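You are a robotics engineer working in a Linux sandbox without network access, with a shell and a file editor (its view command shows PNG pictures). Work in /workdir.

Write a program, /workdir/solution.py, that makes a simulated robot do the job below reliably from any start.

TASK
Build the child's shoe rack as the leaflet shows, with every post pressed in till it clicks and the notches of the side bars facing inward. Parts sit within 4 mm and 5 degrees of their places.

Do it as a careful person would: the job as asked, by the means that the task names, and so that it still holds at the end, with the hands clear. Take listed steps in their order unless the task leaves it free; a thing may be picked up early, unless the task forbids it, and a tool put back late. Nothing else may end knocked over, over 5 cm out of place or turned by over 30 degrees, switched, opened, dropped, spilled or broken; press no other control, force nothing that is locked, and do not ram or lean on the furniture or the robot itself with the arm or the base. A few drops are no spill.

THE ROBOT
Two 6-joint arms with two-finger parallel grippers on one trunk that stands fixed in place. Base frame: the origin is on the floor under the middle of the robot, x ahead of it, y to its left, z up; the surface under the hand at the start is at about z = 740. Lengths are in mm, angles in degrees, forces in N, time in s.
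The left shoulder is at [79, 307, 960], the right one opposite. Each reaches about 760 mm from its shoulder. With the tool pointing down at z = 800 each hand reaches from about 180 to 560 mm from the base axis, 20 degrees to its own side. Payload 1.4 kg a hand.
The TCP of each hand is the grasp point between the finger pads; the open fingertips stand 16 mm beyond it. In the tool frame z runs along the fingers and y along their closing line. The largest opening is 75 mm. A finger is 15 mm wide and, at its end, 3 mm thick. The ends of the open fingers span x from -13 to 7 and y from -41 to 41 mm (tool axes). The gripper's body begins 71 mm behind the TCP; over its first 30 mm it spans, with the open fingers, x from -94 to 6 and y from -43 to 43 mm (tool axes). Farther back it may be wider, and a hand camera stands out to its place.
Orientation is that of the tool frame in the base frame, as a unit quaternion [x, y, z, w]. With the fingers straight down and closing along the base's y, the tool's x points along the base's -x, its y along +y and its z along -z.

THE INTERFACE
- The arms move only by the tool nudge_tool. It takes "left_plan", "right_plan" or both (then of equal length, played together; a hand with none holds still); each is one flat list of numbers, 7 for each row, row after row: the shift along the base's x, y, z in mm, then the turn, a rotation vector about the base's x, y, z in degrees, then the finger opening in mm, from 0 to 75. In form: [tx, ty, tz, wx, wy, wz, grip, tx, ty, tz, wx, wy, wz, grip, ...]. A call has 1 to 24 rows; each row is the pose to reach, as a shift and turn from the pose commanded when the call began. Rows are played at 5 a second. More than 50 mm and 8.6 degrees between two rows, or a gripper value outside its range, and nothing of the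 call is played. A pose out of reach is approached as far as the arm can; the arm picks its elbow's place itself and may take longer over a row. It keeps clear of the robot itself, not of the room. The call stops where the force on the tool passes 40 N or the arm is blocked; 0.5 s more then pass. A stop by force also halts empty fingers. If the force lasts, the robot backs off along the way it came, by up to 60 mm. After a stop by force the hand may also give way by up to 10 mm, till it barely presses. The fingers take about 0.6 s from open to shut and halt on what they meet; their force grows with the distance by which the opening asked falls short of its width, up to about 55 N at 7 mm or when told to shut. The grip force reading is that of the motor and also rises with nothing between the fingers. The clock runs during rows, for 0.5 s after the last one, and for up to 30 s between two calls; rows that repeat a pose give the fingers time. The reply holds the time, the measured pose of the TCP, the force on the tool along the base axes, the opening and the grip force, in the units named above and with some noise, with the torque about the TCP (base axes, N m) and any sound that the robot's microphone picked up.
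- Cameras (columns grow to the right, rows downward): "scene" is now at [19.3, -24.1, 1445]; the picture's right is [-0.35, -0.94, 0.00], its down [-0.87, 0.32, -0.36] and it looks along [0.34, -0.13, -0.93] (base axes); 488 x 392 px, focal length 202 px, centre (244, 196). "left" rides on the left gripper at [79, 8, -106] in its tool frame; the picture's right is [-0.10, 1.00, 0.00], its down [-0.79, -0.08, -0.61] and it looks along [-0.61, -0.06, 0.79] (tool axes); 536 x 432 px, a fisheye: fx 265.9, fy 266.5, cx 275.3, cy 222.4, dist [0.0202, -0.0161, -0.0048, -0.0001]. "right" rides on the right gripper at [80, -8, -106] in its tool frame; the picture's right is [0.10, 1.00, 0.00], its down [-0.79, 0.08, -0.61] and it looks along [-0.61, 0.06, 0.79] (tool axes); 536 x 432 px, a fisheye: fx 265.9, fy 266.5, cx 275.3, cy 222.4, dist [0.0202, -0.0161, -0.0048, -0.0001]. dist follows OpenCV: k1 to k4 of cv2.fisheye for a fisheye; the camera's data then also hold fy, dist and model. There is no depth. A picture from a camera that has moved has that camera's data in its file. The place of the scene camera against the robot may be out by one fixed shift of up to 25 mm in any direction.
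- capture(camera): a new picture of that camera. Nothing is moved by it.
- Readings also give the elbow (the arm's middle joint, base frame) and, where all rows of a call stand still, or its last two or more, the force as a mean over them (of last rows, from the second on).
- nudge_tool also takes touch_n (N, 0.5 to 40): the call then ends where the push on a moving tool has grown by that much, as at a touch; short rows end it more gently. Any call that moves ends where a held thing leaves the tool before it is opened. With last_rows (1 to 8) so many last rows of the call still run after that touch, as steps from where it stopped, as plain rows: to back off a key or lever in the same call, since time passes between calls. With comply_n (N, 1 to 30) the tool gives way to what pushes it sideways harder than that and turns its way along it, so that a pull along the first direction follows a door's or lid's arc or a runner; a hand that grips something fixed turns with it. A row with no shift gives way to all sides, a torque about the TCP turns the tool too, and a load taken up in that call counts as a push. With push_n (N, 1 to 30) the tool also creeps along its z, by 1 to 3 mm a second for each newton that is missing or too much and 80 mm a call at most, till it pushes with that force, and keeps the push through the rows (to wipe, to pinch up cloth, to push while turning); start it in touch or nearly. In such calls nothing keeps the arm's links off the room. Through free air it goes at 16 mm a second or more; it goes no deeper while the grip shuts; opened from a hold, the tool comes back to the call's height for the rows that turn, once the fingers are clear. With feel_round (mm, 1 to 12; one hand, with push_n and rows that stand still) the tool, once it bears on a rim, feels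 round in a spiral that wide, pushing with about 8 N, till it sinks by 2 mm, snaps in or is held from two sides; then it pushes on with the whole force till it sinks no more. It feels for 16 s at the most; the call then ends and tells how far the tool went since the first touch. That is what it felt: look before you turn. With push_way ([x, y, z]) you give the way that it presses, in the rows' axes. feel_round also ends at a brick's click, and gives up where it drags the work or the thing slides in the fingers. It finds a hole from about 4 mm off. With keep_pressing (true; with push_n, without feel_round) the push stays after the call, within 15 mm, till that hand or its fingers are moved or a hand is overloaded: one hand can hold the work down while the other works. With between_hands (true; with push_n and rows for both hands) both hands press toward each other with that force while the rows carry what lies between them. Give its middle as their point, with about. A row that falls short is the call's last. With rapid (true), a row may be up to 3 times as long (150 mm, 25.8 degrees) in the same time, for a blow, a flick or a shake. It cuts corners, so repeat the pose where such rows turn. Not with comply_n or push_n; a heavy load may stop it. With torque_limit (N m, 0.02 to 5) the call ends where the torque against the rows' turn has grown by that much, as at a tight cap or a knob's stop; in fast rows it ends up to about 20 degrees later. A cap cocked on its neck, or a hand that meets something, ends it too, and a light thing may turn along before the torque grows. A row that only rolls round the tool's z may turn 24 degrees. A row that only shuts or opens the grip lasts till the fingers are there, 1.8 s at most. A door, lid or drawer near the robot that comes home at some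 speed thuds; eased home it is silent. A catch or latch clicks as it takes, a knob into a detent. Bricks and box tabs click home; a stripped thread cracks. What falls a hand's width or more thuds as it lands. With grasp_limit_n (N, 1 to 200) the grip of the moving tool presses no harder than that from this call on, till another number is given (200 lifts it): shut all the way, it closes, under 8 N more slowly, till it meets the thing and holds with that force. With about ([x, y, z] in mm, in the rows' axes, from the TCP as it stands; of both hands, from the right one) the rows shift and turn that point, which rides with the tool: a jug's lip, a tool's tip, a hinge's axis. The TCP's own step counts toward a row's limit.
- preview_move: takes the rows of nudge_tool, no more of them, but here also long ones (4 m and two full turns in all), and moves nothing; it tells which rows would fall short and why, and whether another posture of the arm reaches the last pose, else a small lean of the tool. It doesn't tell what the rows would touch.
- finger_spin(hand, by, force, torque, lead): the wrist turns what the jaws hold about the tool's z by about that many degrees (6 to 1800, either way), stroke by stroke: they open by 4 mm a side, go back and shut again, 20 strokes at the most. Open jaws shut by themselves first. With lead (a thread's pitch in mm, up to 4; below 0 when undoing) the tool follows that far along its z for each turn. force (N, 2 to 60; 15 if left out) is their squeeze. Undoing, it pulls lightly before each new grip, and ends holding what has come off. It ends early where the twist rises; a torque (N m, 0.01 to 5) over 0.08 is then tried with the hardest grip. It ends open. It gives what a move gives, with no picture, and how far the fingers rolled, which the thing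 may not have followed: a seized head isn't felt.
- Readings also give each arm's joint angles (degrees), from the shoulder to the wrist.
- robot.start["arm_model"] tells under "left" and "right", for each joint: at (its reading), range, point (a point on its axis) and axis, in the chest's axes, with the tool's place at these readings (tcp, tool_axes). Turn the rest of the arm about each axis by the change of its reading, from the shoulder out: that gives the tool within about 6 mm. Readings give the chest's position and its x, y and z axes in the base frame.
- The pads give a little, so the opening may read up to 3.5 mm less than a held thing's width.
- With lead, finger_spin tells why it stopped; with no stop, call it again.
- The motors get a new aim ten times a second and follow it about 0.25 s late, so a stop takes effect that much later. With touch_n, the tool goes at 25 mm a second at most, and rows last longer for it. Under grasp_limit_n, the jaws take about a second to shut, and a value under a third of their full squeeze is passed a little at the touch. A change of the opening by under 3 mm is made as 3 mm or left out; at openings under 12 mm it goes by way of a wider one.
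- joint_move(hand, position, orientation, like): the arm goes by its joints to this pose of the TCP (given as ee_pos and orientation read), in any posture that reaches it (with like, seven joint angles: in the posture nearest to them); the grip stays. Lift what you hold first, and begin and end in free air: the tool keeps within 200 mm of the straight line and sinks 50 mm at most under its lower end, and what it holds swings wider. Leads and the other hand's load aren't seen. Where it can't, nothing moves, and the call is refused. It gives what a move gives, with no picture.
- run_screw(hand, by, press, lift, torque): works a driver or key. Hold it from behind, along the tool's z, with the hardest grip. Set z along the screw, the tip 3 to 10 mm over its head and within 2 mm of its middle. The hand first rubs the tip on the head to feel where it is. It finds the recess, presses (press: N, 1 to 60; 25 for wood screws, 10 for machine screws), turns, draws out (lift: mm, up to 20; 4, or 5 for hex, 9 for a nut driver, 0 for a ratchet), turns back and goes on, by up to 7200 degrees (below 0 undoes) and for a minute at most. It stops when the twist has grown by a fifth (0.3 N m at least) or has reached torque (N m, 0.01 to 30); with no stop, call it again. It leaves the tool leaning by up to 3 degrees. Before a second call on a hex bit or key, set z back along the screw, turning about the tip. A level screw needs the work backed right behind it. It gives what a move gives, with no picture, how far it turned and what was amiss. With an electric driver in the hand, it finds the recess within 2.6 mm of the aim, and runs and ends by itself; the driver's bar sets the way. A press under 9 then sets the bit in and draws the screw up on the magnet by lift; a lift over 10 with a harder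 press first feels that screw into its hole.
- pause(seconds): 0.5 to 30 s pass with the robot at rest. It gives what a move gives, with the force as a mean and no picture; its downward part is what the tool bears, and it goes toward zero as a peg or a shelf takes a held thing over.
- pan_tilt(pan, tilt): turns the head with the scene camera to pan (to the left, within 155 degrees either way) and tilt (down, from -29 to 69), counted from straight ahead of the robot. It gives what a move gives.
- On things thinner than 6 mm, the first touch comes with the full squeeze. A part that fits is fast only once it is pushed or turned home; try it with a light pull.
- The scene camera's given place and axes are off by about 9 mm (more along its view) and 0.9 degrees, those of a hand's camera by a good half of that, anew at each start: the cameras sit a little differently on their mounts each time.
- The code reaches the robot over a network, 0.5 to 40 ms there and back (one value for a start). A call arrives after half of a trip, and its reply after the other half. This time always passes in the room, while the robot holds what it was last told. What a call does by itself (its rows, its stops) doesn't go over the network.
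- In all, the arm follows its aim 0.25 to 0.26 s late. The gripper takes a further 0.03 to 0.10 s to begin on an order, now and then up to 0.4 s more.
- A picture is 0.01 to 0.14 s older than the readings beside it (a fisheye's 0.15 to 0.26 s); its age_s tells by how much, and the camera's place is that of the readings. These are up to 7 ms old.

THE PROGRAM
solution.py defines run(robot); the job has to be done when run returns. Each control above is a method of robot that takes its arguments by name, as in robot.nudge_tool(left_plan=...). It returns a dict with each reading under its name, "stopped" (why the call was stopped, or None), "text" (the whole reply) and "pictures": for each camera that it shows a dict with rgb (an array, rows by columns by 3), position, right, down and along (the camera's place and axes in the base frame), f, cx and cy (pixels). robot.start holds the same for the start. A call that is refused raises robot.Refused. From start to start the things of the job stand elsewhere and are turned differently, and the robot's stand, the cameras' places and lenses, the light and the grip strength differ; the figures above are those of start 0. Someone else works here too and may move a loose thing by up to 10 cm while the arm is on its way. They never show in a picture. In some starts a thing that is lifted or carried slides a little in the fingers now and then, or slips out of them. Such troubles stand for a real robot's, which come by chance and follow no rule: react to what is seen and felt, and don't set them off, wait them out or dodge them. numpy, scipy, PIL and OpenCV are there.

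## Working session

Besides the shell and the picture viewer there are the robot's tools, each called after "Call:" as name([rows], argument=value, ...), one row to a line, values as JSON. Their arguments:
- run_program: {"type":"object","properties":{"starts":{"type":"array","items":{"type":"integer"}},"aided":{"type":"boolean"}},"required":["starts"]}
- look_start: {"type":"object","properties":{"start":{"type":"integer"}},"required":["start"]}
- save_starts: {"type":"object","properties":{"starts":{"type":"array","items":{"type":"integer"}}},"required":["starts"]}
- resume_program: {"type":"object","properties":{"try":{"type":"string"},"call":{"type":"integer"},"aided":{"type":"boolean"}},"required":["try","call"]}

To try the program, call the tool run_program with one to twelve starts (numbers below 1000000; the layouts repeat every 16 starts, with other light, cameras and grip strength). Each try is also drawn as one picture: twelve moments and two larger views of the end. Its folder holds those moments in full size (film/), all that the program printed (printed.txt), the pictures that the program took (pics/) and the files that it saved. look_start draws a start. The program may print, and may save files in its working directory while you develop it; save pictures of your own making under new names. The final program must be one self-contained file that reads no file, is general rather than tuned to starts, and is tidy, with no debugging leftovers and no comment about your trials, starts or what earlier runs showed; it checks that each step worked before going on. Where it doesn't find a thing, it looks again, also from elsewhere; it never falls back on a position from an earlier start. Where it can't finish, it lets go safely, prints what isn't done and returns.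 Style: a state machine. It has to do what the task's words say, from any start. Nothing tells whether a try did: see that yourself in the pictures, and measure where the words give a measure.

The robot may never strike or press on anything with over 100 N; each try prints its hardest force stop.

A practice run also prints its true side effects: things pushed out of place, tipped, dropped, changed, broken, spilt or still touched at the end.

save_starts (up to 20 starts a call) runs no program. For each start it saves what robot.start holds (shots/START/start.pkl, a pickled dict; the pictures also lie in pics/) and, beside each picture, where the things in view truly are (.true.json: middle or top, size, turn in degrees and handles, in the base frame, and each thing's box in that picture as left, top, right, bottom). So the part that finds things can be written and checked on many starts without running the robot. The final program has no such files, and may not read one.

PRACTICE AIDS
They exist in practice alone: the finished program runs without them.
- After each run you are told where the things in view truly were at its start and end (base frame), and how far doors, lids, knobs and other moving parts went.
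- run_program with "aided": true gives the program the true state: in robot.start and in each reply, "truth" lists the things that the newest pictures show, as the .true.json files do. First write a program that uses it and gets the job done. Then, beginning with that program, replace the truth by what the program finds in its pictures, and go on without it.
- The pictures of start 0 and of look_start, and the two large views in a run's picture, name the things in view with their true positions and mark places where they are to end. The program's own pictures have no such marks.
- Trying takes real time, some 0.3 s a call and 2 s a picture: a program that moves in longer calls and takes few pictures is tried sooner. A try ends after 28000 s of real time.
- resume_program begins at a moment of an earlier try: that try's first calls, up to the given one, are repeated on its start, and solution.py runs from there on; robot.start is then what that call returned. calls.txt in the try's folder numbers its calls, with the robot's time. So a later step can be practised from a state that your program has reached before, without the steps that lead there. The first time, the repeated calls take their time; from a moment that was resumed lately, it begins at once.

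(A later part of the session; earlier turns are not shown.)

View /workdir/v/a.png

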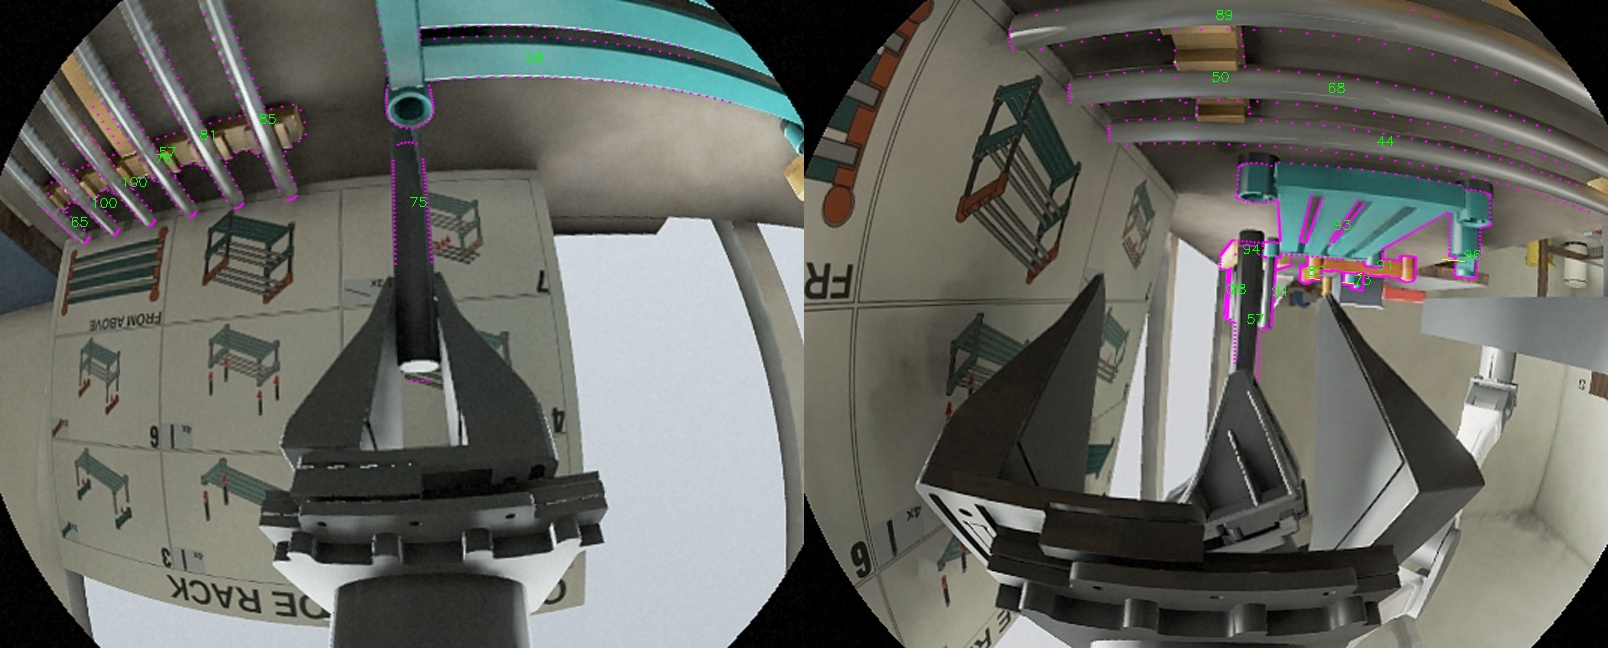

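```bash
cd /workdir; awk '/#143 t=/{c++} c>=1' runs/018_start1/trace.txt | cut -c1-230 | sed -e 's/known 2[01].*|/|/' | sed -n 1,75p
```

```text
      #143 t=219 left 9 rows [450.  -98.2 878.8] F [ 4.9 -6.4  1.8] w 14.8 
      #144 t=221 left 8 rows [448.9 -94.1 870.4] F [ 7.1 -6.3 -0.2] w 14.8 
      #145 t=223 left 8 rows [450.4 -95.7 878.2] F [ 5.6 -5.8  0.7] w 14.8 
      #146 t=226 left 8 rows [450.2 -95.  876.2] F [ 4.1 -3.4  0.4] w 14.8 
       hovered [ -1.9  -0.8 -25.8]
      #147 t=227 left 7 rows [449.5 -95.3 849.7] F [0.5 0.1 1.5] w 14.8 
#147 secure: lower far right post 
     press 16
      #148 t=229 left 6 rows [445.  -90.3 834.3] F [ 2.6 -4.4 17.9] w 14.8 
     press 20
      #149 t=231 left 6 rows [443.5 -89.6 832.5] F [-0.9 -1.1 20.3] w 14.8 
     press 24
      #150 t=233 left 6 rows [443.1 -89.3 831.6] F [ 0.2 -1.7 23.7] w 14.8 
     press 28
      #151 t=235 left 6 rows [445.8 -93.5 838. ] F [-0.5 -1.   5.6] w 14.8 stops so far: 1 | stopped in row 6 (left hand): the arm was blocked; the commanded pose is now the measured one
      #152 t=236 left 4 rows [446.6 -93.9 839.8] F [-3.6  3.1 -1.2] w 14.8 stops so far: 1
      #153 t=237 left 2 rows [446.7 -93.9 839.9] F [-2.5  1.5  0.2] w 35.8 stops so far: 1
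      #154 t=239 left 6 rows [441.3 -85.2 880.7] F [-0.3  0.8 -3.2] w 35.8 stops so far: 1
#154 choose: lower far right post 
#154 press: lower far right post 
      #156 t=245 left 24 rows [ 294.9  468.8 1006.3] F [3.9 2.7 2. ] w 35.8 stops so far: 1
      #158 t=249 right 20 rows [ 448.4 -101.8  905.2] F [-0.6  1.2  2.9] w 36.1 stops so far: 1
    look #159 right 0.4s | shelf [-21.8 -43.4  -0. ]; post [-13.8 -12.6 
       seat misfit [-0.2  0.3 -0.1] unsure z 0.29
      #160 t=252 right 9 rows [ 440.9 -103.   851.6] F [0.1 0.6 2.2] w 36.1 stops so far: 1
      #161 t=254 right 8 rows [ 438.7 -100.9  852.4] F [ 0.1 -0.3  2.9] w 36.1 stops so far: 1
      #162 t=255 right 2 rows [ 438.8 -100.7  852.4] F [-0.8  0.8  2.6] w 14.8 stops so far: 1
     press 16
      #163 t=257 right 6 rows [ 434.3 -101.   847.4] F [ 1.4  1.  18.2] w 14.8 stops so far: 1
     press 20
      #164 t=259 right 6 rows [ 432.7 -102.5  845.1] F [-0.3 -0.3 20.3] w 14.8 stops so far: 1
     press 24
      #165 t=261 right 6 rows [ 431.5 -102.3  841.6] F [ 2.2  0.3 23. ] w 14.8 stops so far: 1
     press 28
      #166 t=262 right 6 rows [ 430.7 -103.   839.8] F [ 1.3  1.2 25.9] w 14.8 stops so far: 1
      #167 t=264 right 7 rows [438.1 -99.2 853.5] F [0.3 1.1 2.1] w 14.8 stops so far: 1
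      #168 t=266 right 2 rows [438.1 -99.2 853.4] F [ 1.2  0.4 -0.4] w 35.8 stops so far: 1
      #169 t=267 right 6 rows [ 436.3 -100.2  907.9] F [ 0.3  0.7 -2.3] w 35.8 stops so far: 1
#169 choose: lower far right post 
#169 press: lower far right post 
      #171 t=270 right 13 rows [441.2 -99.9 907.9] F [-0.7  0.9  2.5] w 35.8 stops so far: 1
    look #172 right 0.3s | shelf [-23.3 -45.   -0. ]; post [-15.2 -14.1   7.8]
       seat misfit [-0.2  0.3 -0.1] unsure z 0.29
      #173 t=273 right 9 rows [ 444.9 -103.6  941.4] F [0.1 0.  1.9] w 35.8 stops so far: 1
    look #174 right 0.5s | shelf [-23.6 -45.2  -0.1]; post [-15.6 -14.3   7.8]
       seat misfit [-0.2  0.3 -0.1] unsure z 0.29
  TROUBLE the post is not where it was
#174 recover: lower far right post 
#174 choose: lower far right post 
#174 pick: lower far right post ('left', 1.3, array([474.5, 414.3, 846. ]), array([ 0.5,  0.1, -0.9]))
      #176 t=277 left 13 rows [475.1 422.7 898.9] F [-0.4 -1.1  3. ] w 35.8 stops so far: 1
    look #177 left 0.5s | shelf [-23.7 -45.1  -0.1]; post [ 3.9 -7.   0.1]
      #178 t=280 left 8 rows [473.5 424.5 845.5] F [ 0.3 -1.2  2.3] w 35.8 stops so far: 1
      #179 t=281 left 2 rows [473.6 424.5 845.4] F [-0.3 -0.7  3.4] w 14.6 stops so far: 1
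      #180 t=283 left 7 rows [473.2 423.6 902.7] F [ 0.7 -0.9 -2.8] w 14.6 stops so far: 1
#180 carry: lower far right post 
#180 fit: lower far right post ('left', 1.8, array([ 433.1, -110.2,  846.5]), array([ 0.4, -0.3, -0.9]))
      #182 t=287 right 18 rows [ 314.8 -472.4 1026.2] F [ 2.2 -1.9 -0.2] w 35.8 stops so far: 1
      #184 t=293 left 24 rows [ 439.2 -101.1  889.3] F [ 5.9 -7.  -0.2] w 14.6 stops so far: 1
      #185 t=294 left 3 rows [ 442.6 -101.8  888.3] F [ 6.7 -7.6  0.7] w 14.6 stops so far: 1
    look #186 left 0.9s | shelf [-23.8 -44.9  -0.1]; post [-6.1 -4.   1.5]
       misfit [ -1.1  -0.9 -40.9] unsure 9.76
      #188 t=299 right 15 rows [ 429.4 -253.3  848.7] F [-0.5 -0.7  3.1] w 74.8 stops so far: 1
    look #189 right 0.5s | shelf [ -1.
       misfit [ 19.2  34.9 -39.4] unsure 1.26
  TROUBLE the post or the shelf has moved
#189 recover: lower far right post 
#189 choose: lower far right post 
#189 carry: lower far right post 
#189 fit: lower far right post ('left', 1.1, array([456.7, -73.4, 845.8]), array([ 0.1, -0.5, -0.9]))
      #191 t=303 left 13 rows [460.4 -62.6 890.7] F [ 6.4 -5.3  1. ] w 14.6 stops so far: 1
    look #192 left 0.6s | shelf [-2.7 -4.8 -0.2]; post [-6.9 -5.6  0.9]
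       misfit [  1.3   5.3 -42.5] unsure 4.60
      #194 t=307 right 13 rows [ 362.6 -185.6  822.4] F [ 4.2  0.4 -1. ] w 74.8 stops so far: 1
    look #195 right 0.6s | shelf [-2.4 -5.3 -0.3]; post [-6.5 -6.4  0.1]
```

```bash
cd /workdir; ls; wc -l src/*.py; ls runs | tail -5; cat mk.sh
```

```text
build.py
dev
mk.sh
mont.py
pics
runs
shots
solution.py
src
start0
v
   230 src/a_geometry.py
   260 src/b_shapes.py
   206 src/c_belief.py
   474 src/d_sight.py
   145 src/e_room.py
   203 src/f_arm.py
   275 src/g_plan.py
   580 src/h_job.py
  2373 total
014_start4
015_start4
016_start4
017_start4
018_start1
#!/bin/bash
# usage: mk.sh [snapshot to resume from]
cd /workdir
echo "RESUME = '$1'; STATES = 'survey choose search pick carry hand_over set_down fit secure press inspect recover finish'.split()" > dev/conf.py
python build.py solution.py dev/snap.py dev/conf.py dev/trace.py $2
```

```bash
cd /workdir; cat src/a_geometry.py src/b_shapes.py src/c_belief.py
```

```text
"""Builds the child's shoe rack with two soft arms and their hand cameras.

Lengths are in mm, forces in N and angles in radians unless a name or a call says degrees.
Poses are 4 x 4 matrices in the base frame; small changes of pose are twists (shift, turn).
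"""
import collections
import contextlib
import functools
import itertools
import re

import cv2
import numpy as np
from scipy.ndimage import gaussian_filter1d, maximum_filter
from scipy.optimize import linear_sum_assignment
from scipy.sparse.csgraph import dijkstra
from scipy.spatial.transform import Rotation

HANDS = ("left", "right")
OTHER = {"left": "right", "right": "left"}
TABLE = 740.0
DEG = np.pi / 180
UP = np.array([0.0, 0.0, 1.0])


class Trouble(Exception):
    """A step did not work; the state machine decides what to try next."""


class NoWay(Trouble):
    """An arm can't get to a pose; nothing has been touched."""


# ---------------------------------------------------------------- geometry

def norm(v):
    return np.linalg.norm(v, axis=-1)


def unit(v):
    v = np.asarray(v, float)
    return v / (norm(v)[..., None] + 1e-12)


def hat(w):
    return np.array([[0, -w[2], w[1]], [w[2], 0, -w[0]], [-w[1], w[0], 0.0]])


def expm(w):
    angle = np.sqrt(w[0] ** 2 + w[1] ** 2 + w[2] ** 2)
    if angle < 1e-12:
        return np.eye(3)
    K = hat(np.asarray(w) / angle)
    return np.eye(3) + np.sin(angle) * K + (1 - np.cos(angle)) * K @ K


def logm(R):
    return Rotation.from_matrix(R).as_rotvec()


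def pose(R, p):
    T = np.eye(4)
    T[:3, :3], T[:3, 3] = R, p
    return T


def at(x, y=0.0, z=0.0):
    return pose(np.eye(3), [x, y, z])


def turn(axis, degrees):
    return pose(expm(degrees * DEG * np.eye(3)["xyz".index(axis)]), 0)


def twist(d):
    return pose(expm(d[3:]), d[:3])


def inv(T):
    R = T[:3, :3].T
    return pose(R, -R @ T[:3, 3])


def apply(T, P):
    return np.asarray(P, float) @ np.swapaxes(T[..., :3, :3], -1, -2) + (T[:3, 3] if T.ndim == 2 else T[..., None, :3, 3])


def shifted(T, d):
    T = T.copy()
    T[..., :3, 3] += d
    return T


def adjoint(T):
    """Takes a twist from the axes of T to those of the base."""
    A = np.zeros((6, 6))
    A[:3, :3] = A[3:, 3:] = T[:3, :3]
    A[:3, 3:] = hat(T[:3, 3]) @ T[:3, :3]
    return A


def between(A, B):
    """Shift and turn, in base axes, that lead from pose A to pose B."""
    return np.r_[B[:3, 3] - A[:3, 3], logm(B[:3, :3] @ A[:3, :3].T)]


def spread(shift, degrees):
    """Covariance of a twist from its standard deviations along and about the three axes."""
    return np.diag(np.r_[np.broadcast_to(shift, 3), np.broadcast_to(degrees, 3) * DEG] ** 2)


def carried(covariance, frame, T):
    """The covariance of a twist in the axes of the frame, as that of pose T in its own axes."""
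    A = adjoint(inv(T) @ frame)
    return A @ covariance @ A.T


def local(A, B):
    """The twist, in the axes of A, that leads to B."""
    return between(np.eye(4), inv(A) @ B)


def aligned(a, b):
    """The smallest turn that takes direction a to direction b."""
    axis = np.cross(a, b)
    return pose(expm(unit(axis) * np.arctan2(norm(axis), a @ b)), 0)


def tool(p, azimuth=0.0, tilt=0.0):
    """A hand at p that points down, tilted toward the azimuth (both in degrees)."""
    return at(*p) @ turn("z", azimuth) @ turn("y", 180 - tilt)


def heading(v):
    return np.arctan2(v[1], v[0]) / DEG


# ---------------------------------------------------------------- kinematics

JOINTS = [0, 1, 3, 4, 5, 6]


def turned(axis, angle, v):
    """Vectors v turned about a unit axis, for arrays of angles."""
    c, s = np.cos(angle)[..., None], np.sin(angle)[..., None]
    return v * c + np.cross(axis, v) * s + axis * (np.sum(axis * v, -1)[..., None] * (1 - c))


def angle_about(axis, a, b):
    """The angle about the axis that takes a to b."""
    along = np.sum(a * axis, -1) * np.sum(b * axis, -1)
    return np.arctan2(np.sum(axis * np.cross(a, b), -1), np.sum(a * b, -1) - along)


class Kinematics:
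    """One arm: a swivel, three parallel pitch joints and two crossing wrist joints."""

    def __init__(self, start, hand):
        model, chest = start["arm_model"][hand], np.array(start["chest position"])
        self.home = np.array(model["at"])[JOINTS] * DEG
        self.limits = np.array(model["range"])[JOINTS] * DEG
        self.points = np.array(model["point"])[JOINTS] + chest
        self.axes = unit(np.array(model["axis"])[JOINTS])
        axes = Rotation.from_matrix(np.array(model["tool_axes"]).T).as_matrix()
        self.tcp = pose(axes, model["tcp"] + chest)
        p, a = self.points, self.axes
        self.wrist = p[5] + a[5] * ((p[4] - p[5]) @ a[5])

    def frames(self, q):
        """How each link has moved from its home pose: (..., 6, 4, 4)."""
        q = np.asarray(q) - self.home
        out = np.zeros(q.shape + (4, 4))
        T = np.eye(4)
        for i in range(6):
            K = hat(self.axes[i])
            R = np.eye(3) + np.sin(q[..., i, None, None]) * K + (1 - np.cos(q[..., i, None, None])) * (K @ K)
            E = np.zeros(R.shape[:-2] + (4, 4))
            E[..., :3, :3], E[..., :3, 3], E[..., 3, 3] = R, self.points[i] - R @ self.points[i], 1
            T = out[..., i, :, :] = T @ E
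        return out

    def forward(self, q):
        return self.frames(q)[..., 5, :, :] @ self.tcp

    def joint_lines(self, q):
        F = self.frames(q)
        R = F[..., :3, :3]
        return (R @ self.points[..., None])[..., 0] + F[..., :3, 3], (R @ self.axes[..., None])[..., 0]

    def jacobian(self, q, point):
        """Motion of a point that rides with the tool, and the tool's turn, for each joint."""
        p, a = self.joint_lines(q)
        return np.swapaxes(np.concatenate([np.cross(a, np.asarray(point)[..., None, :] - p), a], -1), -1, -2)

    def weight_torque(self, q):
        """About what each joint bears of the arm's weight, in N m."""
        p, a = self.joint_lines(q)
        hand = p[5] + 0.35 * (self.forward(q)[:3, 3] - p[5])
        masses = [(1, (p[1] + p[2]) / 2, 1.2), (2, (p[2] + p[3]) / 2, 1.0), (3, p[4], 0.45), (4, p[5], 0.4),
                  (5, hand, 0.7)]
        return sum(np.sum(a * np.cross(c - p, -0.00981 * m * UP), 1) * (np.arange(6) <= link) for link, c, m in masses)

    def inverse(self, T):
        """Joint angles for an array of tool poses; NaN where the arm is too short."""
        p, a = self.points, self.axes
        M = T @ inv(self.tcp)
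        R = M[..., :3, :3]
        wrist = R @ self.wrist + M[..., :3, 3] - p[0]
        q1 = angle_about(a[0], self.wrist - p[0], wrist)
        wrist, roll = turned(a[0], -q1, wrist) + p[0], turned(a[0], -q1, R @ a[5])
        yaw = unit(np.cross(a[1], roll)) * np.sign(np.cross(a[1], a[5]) @ a[4])
        pitch = angle_about(a[1], a[4], yaw)
        q5 = angle_about(yaw, turned(a[1], pitch, a[5]), roll)
        q6 = angle_about(roll, yaw, turned(a[0], -q1, R @ a[4]))
        flat = np.eye(3) - np.outer(a[1], a[1])
        goal = (wrist - turned(a[1], pitch, self.wrist - p[3]) - p[1]) @ flat
        upper, fore = (p[2] - p[1]) @ flat, (p[3] - p[2]) @ flat
        cos = (np.sum(goal ** 2, -1) - upper @ upper - fore @ fore) / (2 * norm(upper) * norm(fore))
        bend = angle_about(a[1], upper, fore)
        q3 = np.sign(bend) * np.arccos(np.where(np.abs(cos) < 1, cos, np.nan)) - bend
        q2 = angle_about(a[1], upper + turned(a[1], q3, fore), goal)
        q = self.home + np.stack([q1, q2, q3, pitch - q2 - q3, q5, q6], -1)
        middle = self.limits.mean(1)
        return (q - middle + np.pi) % (2 * np.pi) - np.pi + middle

    def margin(self, q):
        """Distance to the nearest end of a joint's range, in degrees; a straight elbow counts as one."""
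        limits = self.limits.copy()
        limits[2, 0] = 22 * DEG
        return np.nan_to_num(np.minimum(q - limits[:, 0], limits[:, 1] - q).min(-1) / DEG, nan=-90.0)
# ---------------------------------------------------------------- shapes

RING = np.array([[np.cos(a), np.sin(a), 0] for a in np.arange(24) * np.pi / 12])


def spaced(a, b, step):
    """Points spread evenly between a and b, the ends left out."""
    a, b = np.asarray(a, float), np.asarray(b, float)
    n = max(1, int(norm(b - a) / step))
    return a + (np.arange(n)[:, None] + 0.5) / n * (b - a)


def cast_balls(balls, eye, rays):
    """How far each ray goes till it meets each ball (x, y, z, r)."""
    offset = balls[:, :3] - eye
    along = rays @ offset.T
    square = along ** 2 - np.sum(offset ** 2, 1) + balls[:, 3] ** 2
    depth = np.sqrt(np.maximum(square, 0))
    return np.where((square > 0) & (along + depth > 0), along - depth, np.inf)


class Shape:
    """Boxes (x0, x1, y0, y1, z0, z1), tubes (x, y, z0, z1, r), domes (x, y, z, r, height), dark holes (x, y, z, r)."""

    def __init__(self, boxes=(), tubes=(), domes=(), holes=(), step=5.0):
        self.boxes = np.array(boxes, float).reshape(-1, 3, 2)
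        self.tubes = np.array(tubes, float).reshape(-1, 5)
        self.domes = np.array(domes, float).reshape(-1, 5)
        self.holes = np.array(holes, float).reshape(-1, 4)
        self.step = step
        lines = []
        for box, axis, i, j in itertools.product(self.boxes, range(3), range(2), range(2)):
            ends = box.T.copy()
            ends[:, axis - 1], ends[:, axis - 2] = box[axis - 1, i], box[axis - 2, j]
            lines.append((spaced(*ends, step), np.eye(3)[axis]))
        for x, y, z0, z1, r in self.tubes:
            lines += [(RING * r + [x, y, z], np.cross(UP, RING)) for z in (z0, z1)]
        self.lines = lines
        self.points = np.vstack([p for p, _ in lines] + [[[x, y, z + h]] for x, y, z, _, h in self.domes])
        self.low, self.high = self.points.min(0), self.points.max(0)
        self.ball = np.r_[self.low + self.high, norm(self.high - self.low)] / 2
        self.corners = np.array(list(itertools.product(*zip(self.low, self.high))))

    def outline(self, eye, focal):
        """Points of the silhouette seen from the eye, with the direction that leads out of it."""
        lines = list(self.lines)
        for x, y, z0, z1, r in self.tubes:
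            toward = np.r_[eye[:2] - [x, y], 0]
            spread = np.arccos(min(r / (norm(toward) + 1e-9), 1))
            for side in (-spread, spread):
                foot = r * unit(turned(UP, side, toward)) + [x, y, 0]
                lines.append((spaced(foot + z0 * UP, foot + z1 * UP, 3), UP))
        for x, y, z, r, height in self.domes:
            size = np.array([r, r, height])
            toward = (eye - [x, y, z]) / size
            ring = apply(aligned(UP, unit(toward)), RING)
            rim = toward / (toward @ toward) + np.sqrt(max(1 - 1 / (toward @ toward), 0)) * ring
            lines.append((rim * size + [x, y, z], np.cross(toward, ring) * size))
        points = np.vstack([p for p, _ in lines])
        rays = points - eye
        out = unit(np.cross(np.vstack([np.broadcast_to(d, p.shape) for p, d in lines]), rays))
        a, b = (self.cast(eye, unit(rays + k * out)) for k in (-0.05, 0.05))
        edge = (np.isinf(a) ^ np.isinf(b)) & (np.abs(np.minimum(a, b) - norm(rays)) < 5)
        points, rays, out = points[edge], rays[edge], np.where(np.isinf(a)[:, None], -out, out)[edge]
        pixel = out * norm(rays)[:, None] / focal
        clear = np.isinf(self.cast(eye, unit(rays + 2.5 * pixel))) & np.isfinite(self.cast(eye, unit(rays - 2 * pixel)))
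        return points[clear], out[clear]

    def cast(self, eye, rays):
        """How far each ray goes till it meets the shape; inf if it never does."""
        rays = np.where(np.abs(rays) < 1e-9, 1e-9, rays)
        ends = (self.boxes - eye[:, None]) / rays[:, None, :, None]
        enter, leave = np.minimum(ends[..., 0], ends[..., 1]).max(2), np.maximum(ends[..., 0], ends[..., 1]).min(2)
        hits = [np.where((enter < leave) & (enter > 0), enter, np.inf)]
        offset = eye[:2] - self.tubes[:, :2]
        a, b = np.sum(rays[:, :2] ** 2, 1)[:, None], rays[:, :2] @ offset.T
        root = np.sqrt(np.maximum(b * b - a * (np.sum(offset ** 2, 1) - self.tubes[:, 4] ** 2), 0))
        z0, z1 = ((self.tubes[:, i] - eye[2]) / rays[:, 2:] for i in (2, 3))
        enter, leave = np.maximum((-b - root) / a, np.minimum(z0, z1)), np.minimum((root - b) / a, np.maximum(z0, z1))
        hits.append(np.where((enter < leave) & (enter > 0), enter, np.inf))
        for x, y, z, r, height in self.domes:
            squash = np.array([1, 1, r / height])
            ball = np.array([[x, y, z * squash[2], r]])
            hits.append(cast_balls(ball, eye * squash, unit(rays * squash)) / norm(rays * squash)[:, None])
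        return np.hstack(hits).min(1)

    def shows_hole(self, eye, rays):
        found = np.zeros(len(rays), bool)
        for x, y, z, r in self.holes:
            found |= norm(eye[:2] + rays[:, :2] * (z - eye[2]) / (rays[:, 2:] + 1e-9) - [x, y]) < r
        return found

    def distance(self, points):
        beyond = np.abs(points[:, None] - self.boxes.mean(2)) - (self.boxes[..., 1] - self.boxes[..., 0]) / 2
        tubes = self.tubes.copy()
        tubes[:, 3] = self.high[2]
        around = np.stack([norm(points[:, None, :2] - tubes[:, :2]) - tubes[:, 4],
                           np.maximum(tubes[:, 2] - points[:, 2:], points[:, 2:] - tubes[:, 3])], -1)
        return np.hstack([norm(np.maximum(d, 0)) + np.minimum(d.max(2), 0) for d in (beyond, around)]).min(1)


class Rod(Shape):
    """A glossy rod along z, of which a band of the given half width stands out in a picture; its end faces don't."""

    def __init__(self, radius, length, band):
        super().__init__(tubes=[(0, 0, -length / 2, length / 2, radius)])
        self.radius, self.half, self.band = radius, length / 2, band

    def outline(self, eye, focal):
        toward = unit(eye * [1, 1, 0])
        side = np.cross(UP, toward)
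        axis = spaced((3 - self.half) * UP, (self.half - 3) * UP, self.half / 24)
        points, out = [axis + self.band * side, axis - self.band * side], [0 * axis + side, 0 * axis - side]
        for end in (-UP, UP):
            across = np.linspace(-0.6, 0.6, 6)[:, None] * self.band / self.radius
            facing = across * side + np.sqrt(1 - across ** 2) * toward
            points.append(self.radius * facing + self.half * end)
            square = unit(np.cross(np.cross(UP, facing), points[-1] - eye))
            out.append(square * np.sign(square @ end)[:, None])
        return np.vstack(points), np.vstack(out)


# ---------------------------------------------------------------- the parts, as the leaflet's kit has them

SOCKET_X, SOCKET_Y, NOTCH_PITCH = 155.8, 72.5, 40.5
SOCKETS = [(x, y) for x in (-SOCKET_X, SOCKET_X) for y in (-SOCKET_Y, SOCKET_Y)]
POST_MIDDLE, STOREY, BAR_FOOT, RAIL_MIDDLE = 67.0, 122.0, 108.0, 134.0
GROOVES = np.arange(-100, 101, 40)
BEVEL = 1.3
LEAFLET_LEAN, LEAFLET_HEIGHT = 65.0, 260.0


class Kind:
    """A kind of thing: its shape and colour, its long axis, and the ways in which it can lie on the table.
< truncated lines 365-384 >
... d in (-7.25, 7.25)] + [61]
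    boxes = [(-9.2, 9.2, -61, 61, 8.4, 19), (-9.2, -6, -61, 61, 19, 33.7)]
    boxes += [(-6, 9.2, y0, y1, 19, 33.7) for y0, y1 in zip(cuts[::2], cuts[1::2])]
    ends = (-SOCKET_Y, SOCKET_Y)
    if capped:
        return Shape(boxes, [(0, y, 0, 31.5, 12.5) for y in ends], [(0, y, 30, 12.9, 8.4) for y in ends], step=3)
    return Shape(boxes, [(0, y, 0, 40, 12.5) for y in ends], holes=[(0, y, 40, 11) for y in ends], step=3)


def shelf_shape():
    boxes = [(x - 9, x + 9, -62.5, 62.5, 4.5, 19.5) for x in (-SOCKET_X, SOCKET_X)]
    boxes += [(-150, 150, y - 11.5, y + 11.5, 11.5, 17.5) for y in np.arange(-1.5, 2) * 32.1]
    return Shape(boxes, [(x, y, 7, 26, 12.5) for x, y in SOCKETS], holes=[(x, y, 26, 11) for x, y in SOCKETS], step=7)


def holder_shape():
    boxes = [(x - 10, x + 10, -120, 120, 0, 12) for x in (-110, 110)] + [(-100, 100, -10, 10, 0, 4)]
    boxes += [(x - 10, x + 10, y - 2.5, y + 2.5, 12, 20) for x in (-110, 110) for y in np.r_[GROOVES - 9, GROOVES + 9]]
    return Shape(boxes, step=7)


def bar_rests(height):
    lying = [at(0, 0, 12.5) @ turn("z", -90) @ turn("y", roll) @ at(0, 0, -height / 2) for roll in (90, -90)]
    return [turn("z", -90)] + lying


SHELF = Kind("shelf", shelf_shape(), "teal", "x", [np.eye(4)])
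BLOCK = Kind("post block", Shape([(-46.3, 46.3, -100, 100, 0, 30)], step=6), "wood", "y", [turn("z", -90)])
HOLDER = Kind("rail holder", holder_shape(), "wood", "x", [np.eye(4)],
              footprint=[(-110, 0, 10, 120), (110, 0, 10, 120), (0, 0, 100, 10)],
              solid=Shape([(-120, -100, -120, 120, 0, 20), (100, 120, -120, 120, 0, 20), (-100, 100, -10, 10, 0, 4)]))
POST = Kind("post", Rod(8, 118, 7.3), "black", "z", [at(0, 0, 8) @ turn("y", 90)], 16, 0.25)
RAIL = Kind("rail", Rod(6, 320, 5.6), "silver", "z", [at(0, 0, 6) @ turn("y", 90)], 12, 0.6)
MIDDLE_BAR = Kind("middle bar", bar_shape(False), "teal", "y", bar_rests(40), 18.4, 0.4)
TOP_BAR = Kind("top bar", bar_shape(True), "orange", "y", bar_rests(38), 18.4, 0.4)
BARS = (MIDDLE_BAR, TOP_BAR)
KIT = [SHELF, BLOCK, HOLDER] + [POST] * 8 + [MIDDLE_BAR] * 2 + [TOP_BAR] * 2 + [RAIL] * 6
SEATED = spread(0.3, 0.3)
STORES = {BLOCK: (POST, [at(x, y, POST_MIDDLE) for x in (-25, 25) for y in (-75, -25, 25, 75)], spread([0.4, 0.4, 0.3], 0.6)),
          HOLDER: (RAIL, [at(0, y, 18) @ turn("y", 90) for y in GROOVES], spread([0.2, 0.5, 0.5], 0.1))}


# ---------------------------------------------------------------- the robot's own shape

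MOUNTS = {"left": pose(expm(np.radians([-28.44, -31.35, 91.78])), [78.85, 7.82, -105.57]),
          "right": pose(expm(np.radians([-30.6, -27.74, 81.11])), [79.26, -7.82, -106.42])}
FINGER = np.array([  # z, thickness, bevel of the inner face, x of the back edge
    [-71, 10, 3, -50], [-45, 22, 2.9, -50], [-42, 20.24, 2.78, -47.77], [-32, 16.14, 2.15, -40.6],
    [-20, 11.09, 1.43, -32.88], [-9, 6.84, 0.8, -26.06], [-2, 5.71, 0.31, -21.54], [6, 4.24, 0.05, -15.89],
    [13, 3.13, 0.11, -9.23], [16, 2.79, 0, -6.4]])
FINGER_FRONT = 5.7
WIDE = 75.0


def finger_at(z):
    return [np.interp(z, FINGER[:, 0], FINGER[:, i]) for i in (1, 2, 3)]


def finger_edges():
    """The three edges of each wide open finger that its camera sees."""
    z = np.r_[15.5, 15, 14, np.arange(13, -42, -1.5)]
    thickness, bevel, back = finger_at(z)
    front = FINGER_FRONT + 0 * z
    return np.array([np.c_[x, side * (WIDE / 2 + y), z] for side in (-1, 1)
                     for x, y in ((front, thickness), (front, bevel), (back, 0 * z))])


@functools.lru_cache(maxsize=None)
def hand_balls(opening):
    """Balls (x, y, z, r) in tool axes that fill the hand, and the room that each is to be given."""
    balls = []
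    for side, z in itertools.product((-1, 1), (14.4, 7, -2, -11, -21, -33, -46, -61)):
        thickness, _, back = finger_at(z)
        r = thickness / 2 + 0.2
        balls += [(x, side * (opening + thickness) / 2, z, r, max(0, -z / 12))
                  for x in np.linspace(back + r, FINGER_FRONT - r, 3)]
    balls += [(x, y, -86, 17, 8) for x in (-79, -56, -32, -9) for y in (-28, 0, 28)]
    balls += [(-44, 0, z, 36, 12) for z in (-125, -160, -195)]
    balls += [(15, 0, -112, 12, 8), (40, 0, -120, 12, 8), (65, 0, -126, 12, 8), (86, 0, -115, 21, 8)]
    return np.array(balls)[:, :4], np.array(balls)[:, 4]


def moved_balls(T, balls):
    centres = apply(T, balls[:, :3])
    return np.concatenate([centres, np.broadcast_to(balls[:, 3:], centres.shape[:-1] + (1,))], -1)


def ball_gaps(a, b):
    """The least gap between two sets of balls."""
    squares = np.sum(a[..., None, :3] ** 2, -1) + np.sum(b[..., None, :, :3] ** 2, -1)
    squares = squares - 2 * a[..., :3] @ np.swapaxes(b[..., :3], -1, -2)
    return (np.sqrt(np.maximum(squares, 0)) - a[..., 3:] - b[..., None, :, 3]).min((-2, -1))


LINK_BALLS, UPPER_ARM = 13, 7


def arm_balls(kin, q, opening):
    """The balls of the hand and then, from the wrist to the foot, those of the links; with their room."""
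    points, _ = kin.joint_lines(q)
    shoulder, elbow, wrist, yaw = (points[..., i, :] for i in (1, 2, 3, 4))
    centres = [yaw] + [wrist + k * (elbow - wrist) for k in (0, 0.2, 0.4, 0.6, 0.8)]
    centres += [elbow + k * (shoulder - elbow) for k in (0, 0.2, 0.4, 0.6, 0.8, 1)] + [shoulder - 40 * UP]
    radii = np.array([42, 42, 40, 45, 50, 55, 55, 45, 42, 42, 42, 50, 50.0])
    links = np.concatenate([np.stack(centres, -2), np.broadcast_to(radii[:, None], q.shape[:-1] + (LINK_BALLS, 1))], -1)
    balls, room = hand_balls(round(opening))
    return np.concatenate([moved_balls(kin.forward(q), balls), links], -2), np.r_[room, [15] * LINK_BALLS]
# ---------------------------------------------------------------- what is believed about the arms and the things

class Thing:
    """One thing of the kit. Its pose is None while it is not found, and counts from the tool while it is held."""

    def __init__(self, kind, slot):
        self.kind, self.slot = kind, slot
        self.pose = self.hand = self.base = None
        self.built = False
        self.side = 0.0
        self.seen = self.misses = 0


class Belief:
    """A Kalman filter over the errors of both arms' joints, the cameras' mounts and the poses of the things.

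    A joint truly stands at its reading plus an offset, its play, its sag under the arm's weight and a slow drift.
    """

    PLAY = np.array([0.22, 0.16, 0.1, 0.08, 0.12, 0.1]) * DEG
    SAG = np.array([0, 0.1, 0.1, 0.5, 0.5, 0]) * DEG
    USUAL_TORQUE = np.array([0, 7, 5.5, 0.5, 0, 0])
    DRIFT = np.array([0.12, 0.12, 0.15, 0.15, 0.15, 0.15]) * DEG

    def __init__(self, start):
        self.kin = {hand: Kinematics(start, hand) for hand in HANDS}
        self.joints = {"left": slice(0, 24), "right": slice(24, 48)}
        self.lenses = {"left": slice(48, 54), "right": slice(54, 60), "scene": slice(60, 66)}
        self.things = [Thing(kind, slice(66 + 6 * i, 72 + 6 * i)) for i, kind in enumerate(KIT)]
        self.shelf = self.things[0]
        self.size = self.things[-1].slot.stop
        self.P = np.zeros((self.size, self.size))
        self.errors = {hand: np.r_[np.zeros(6), self.PLAY, self.SAG, np.zeros(6)] for hand in HANDS}
        self.mounts = dict(MOUNTS, scene=np.eye(4))
        self.q, self.lean, self.opening = {}, {}, {}
        for hand in HANDS:
            deviations = np.r_[np.full(6, 1.8 * DEG), np.full(6, 0.06 * DEG), 0.7 * self.SAG, self.DRIFT]
            self.P[self.joints[hand], self.joints[hand]] = np.diag(deviations ** 2)
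            self.P[self.lenses[hand], self.lenses[hand]] = spread([2.5, 2.5, 7], 0.35)

    def of(self, *kinds):
        return [t for t in self.things if t.kind in kinds]

    def known(self):
        return [t for t in self.things if t.pose is not None]

    def held(self, hand):
        return next((t for t in self.things if t.hand == hand), None)

    def group(self, thing):
        """The thing and all that stands in it."""
        return [thing] + [t for t in self.known() if t.base is thing]

    # The arms.

    def moved(self, hand, q, lean, opening):
        """Takes new joint readings, and the side (-1 to 1) toward which each joint was last driven."""
        if hand in self.q:
            keep = np.exp(-norm(q - self.q[hand]) / (60 * DEG))
            drift = np.arange(self.size)[self.joints[hand]][18:]
            self.errors[hand][18:] *= keep
            self.P[drift] *= keep
            self.P[:, drift] *= keep
            self.P[drift, drift] += (1 - keep ** 2) * self.DRIFT ** 2 + (0.04 * DEG * (lean - self.lean[hand])) ** 2
        self.q[hand], self.lean[hand], self.opening[hand] = q, lean, opening

    def jolt(self, hand):
        """The arm is bent by a touch, or springs back from one."""
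        drift = np.arange(self.size)[self.joints[hand]][18:]
        self.P[drift, drift] += self.DRIFT ** 2

    def head_at(self, T):
        slot = self.lenses["scene"]
        self.mounts["scene"], self.P[slot], self.P[:, slot] = T, 0, 0
        self.P[slot, slot] = spread(16, 0.7)

    def error_terms(self, hand, q, lean):
        sag = self.kin[hand].weight_torque(q) - self.USUAL_TORQUE
        return np.hstack([np.eye(6), np.diag(-lean), np.diag(sag), np.eye(6)])

    def joint_error(self, hand, q, lean):
        return self.error_terms(hand, q, lean) @ self.errors[hand]

    def angles(self, hand):
        return self.q[hand] + self.joint_error(hand, self.q[hand], self.lean[hand])

    def tool(self, hand):
        return self.kin[hand].forward(self.angles(hand))

    def arm(self, hand):
        return arm_balls(self.kin[hand], self.angles(hand), self.opening[hand])[0]

    # Poses, and how they move (as twists in the base frame) with the filter's state.

    def camera(self, name):
        return self.tool(name) @ self.mounts[name] if name in HANDS else self.mounts[name]

    def where(self, thing):
        return self.tool(thing.hand) @ thing.pose if thing.hand else thing.pose

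    def hand_moves(self, hand):
        moves = np.zeros((6, self.size))
        if hand in HANDS:
            terms = self.error_terms(hand, self.q[hand], self.lean[hand])
            moves[:, self.joints[hand]] = self.kin[hand].jacobian(self.angles(hand), np.zeros(3)) @ terms
        return moves

    def camera_moves(self, name):
        moves = self.hand_moves(name)
        moves[:, self.lenses[name]] = adjoint(self.camera(name))
        return moves

    def thing_moves(self, thing):
        moves = self.hand_moves(thing.hand)
        moves[:, thing.slot] = adjoint(self.where(thing))
        return moves

    def doubt(self, thing, moves):
        """Covariance of the thing's pose, in its own axes, against something that moves as given."""
        A = adjoint(inv(self.where(thing))) @ (self.thing_moves(thing) - moves)
        return A @ self.P @ A.T

    # Measurements.

    def observe(self, residual, information, slope):
        """Weighs in a cost r' H r / 2 + slope' r; residual() gives the twist r and its derivative by the state."""
        total = np.zeros(self.size)
        for _ in range(3):
            r, A = residual()
            PA = self.P @ A.T
            gain = PA @ np.linalg.inv(np.eye(6) + information @ A @ PA)
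            step = -gain @ (information @ (r - A @ total) + slope) - total
            total += step
            for hand in HANDS:
                self.errors[hand] += step[self.joints[hand]]
            for name, slot in self.lenses.items():
                self.mounts[name] = self.mounts[name] @ twist(step[slot])
            for thing in self.known():
                thing.pose = thing.pose @ twist(step[thing.slot])
            if np.abs(A @ step)[:3].max() < 1.5 and np.abs(A @ step)[3:].max() < 0.5 * DEG:
                break
        self.P -= gain @ information @ PA.T
        self.P = (self.P + self.P.T) / 2

    def observe_thing(self, name, thing, fit):
        def residual():
            T = self.where(thing)
            moves = self.thing_moves(thing) - self.camera_moves(name)
            return local(self.camera(name) @ fit.pose, T), adjoint(inv(T)) @ moves
        self.observe(residual, fit.information, fit.slope)

    def observe_mount(self, hand, mount, information, slope):
        self.observe(lambda: (local(mount, self.mounts[hand]), np.eye(self.size)[self.lenses[hand]]), information, slope)

    # Things that are moved.

    def derive(self, thing, A, noise):
        """From now on the thing's error is A times the state, plus noise."""
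        rows = A @ self.P
        self.P[thing.slot], self.P[:, thing.slot] = rows, rows.T
        self.P[thing.slot, thing.slot] = rows @ A.T + noise

    def put(self, thing, T, noise, base=None):
        """Sets a thing, with all that stands in it, down at T: by itself or fixed to a base."""
        riders = [(rider, inv(thing.pose) @ rider.pose) for rider in self.group(thing)[1:]]
        thing.pose, thing.hand, thing.base, thing.misses = T, None, base, 0
        moves = self.thing_moves(base) if base else np.zeros((6, self.size))
        self.derive(thing, adjoint(inv(T)) @ moves, noise)
        for rider, seat in riders:
            self.put(rider, T @ seat, SEATED, thing)

    def loosen(self, thing, frame, covariance):
        """The thing, with all that stands in it, may have moved by a twist in the axes of the frame."""
        A = np.zeros((self.size, 6))
        for member in self.group(thing):
            A[member.slot] = adjoint(inv(self.where(member)) @ frame)
        self.P += A @ covariance @ A.T

    def hand_to(self, thing, hand):
        """The thing stays where it is, and rides with the hand (or, for None, with nothing) from now on."""
        T = self.where(thing)
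        self.derive(thing, adjoint(inv(T)) @ (self.thing_moves(thing) - self.hand_moves(hand)), 0)
        thing.pose, thing.hand, thing.base = inv(self.tool(hand)) @ T if hand else T, hand, None

    def clamp(self, thing):
        """The jaws have centred the held thing and laid it against their faces."""
        R, y = thing.pose[:3, :3], np.array([0, 1.0, 0])
        if thing.kind.round:
            T = aligned(R[:, 2], unit(R[:, 2] * [1, 0, 1])) @ thing.pose
        else:
            face = R[:, 0] if abs(R[1, 0]) > abs(R[1, 2]) else R[:, 2]
            T = aligned(face, np.sign(face[1]) * y) @ thing.pose
        thing.pose = shifted(T, -y * apply(T, thing.kind.shape.ball[:3])[1])
        A = adjoint(thing.pose)
        free = np.linalg.solve(A, np.diag([1, 0, 1, 0, 1, 0]) @ A)
        noise = carried(spread([1, 0.25, 1], [0.3, 1.5, 0.3]), np.eye(4), thing.pose)
        self.derive(thing, free @ np.eye(self.size)[thing.slot], noise)

    def turn_round(self, thing):
        """A bar's notches are on its other side."""
        thing.pose = thing.pose @ turn("z", 180)
        self.derive(thing, adjoint(turn("z", 180)) @ np.eye(self.size)[thing.slot], 0)

    def lose(self, thing):
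        thing.pose = thing.hand = thing.base = None
        thing.built, thing.side, thing.misses = False, 0.0, 0
```

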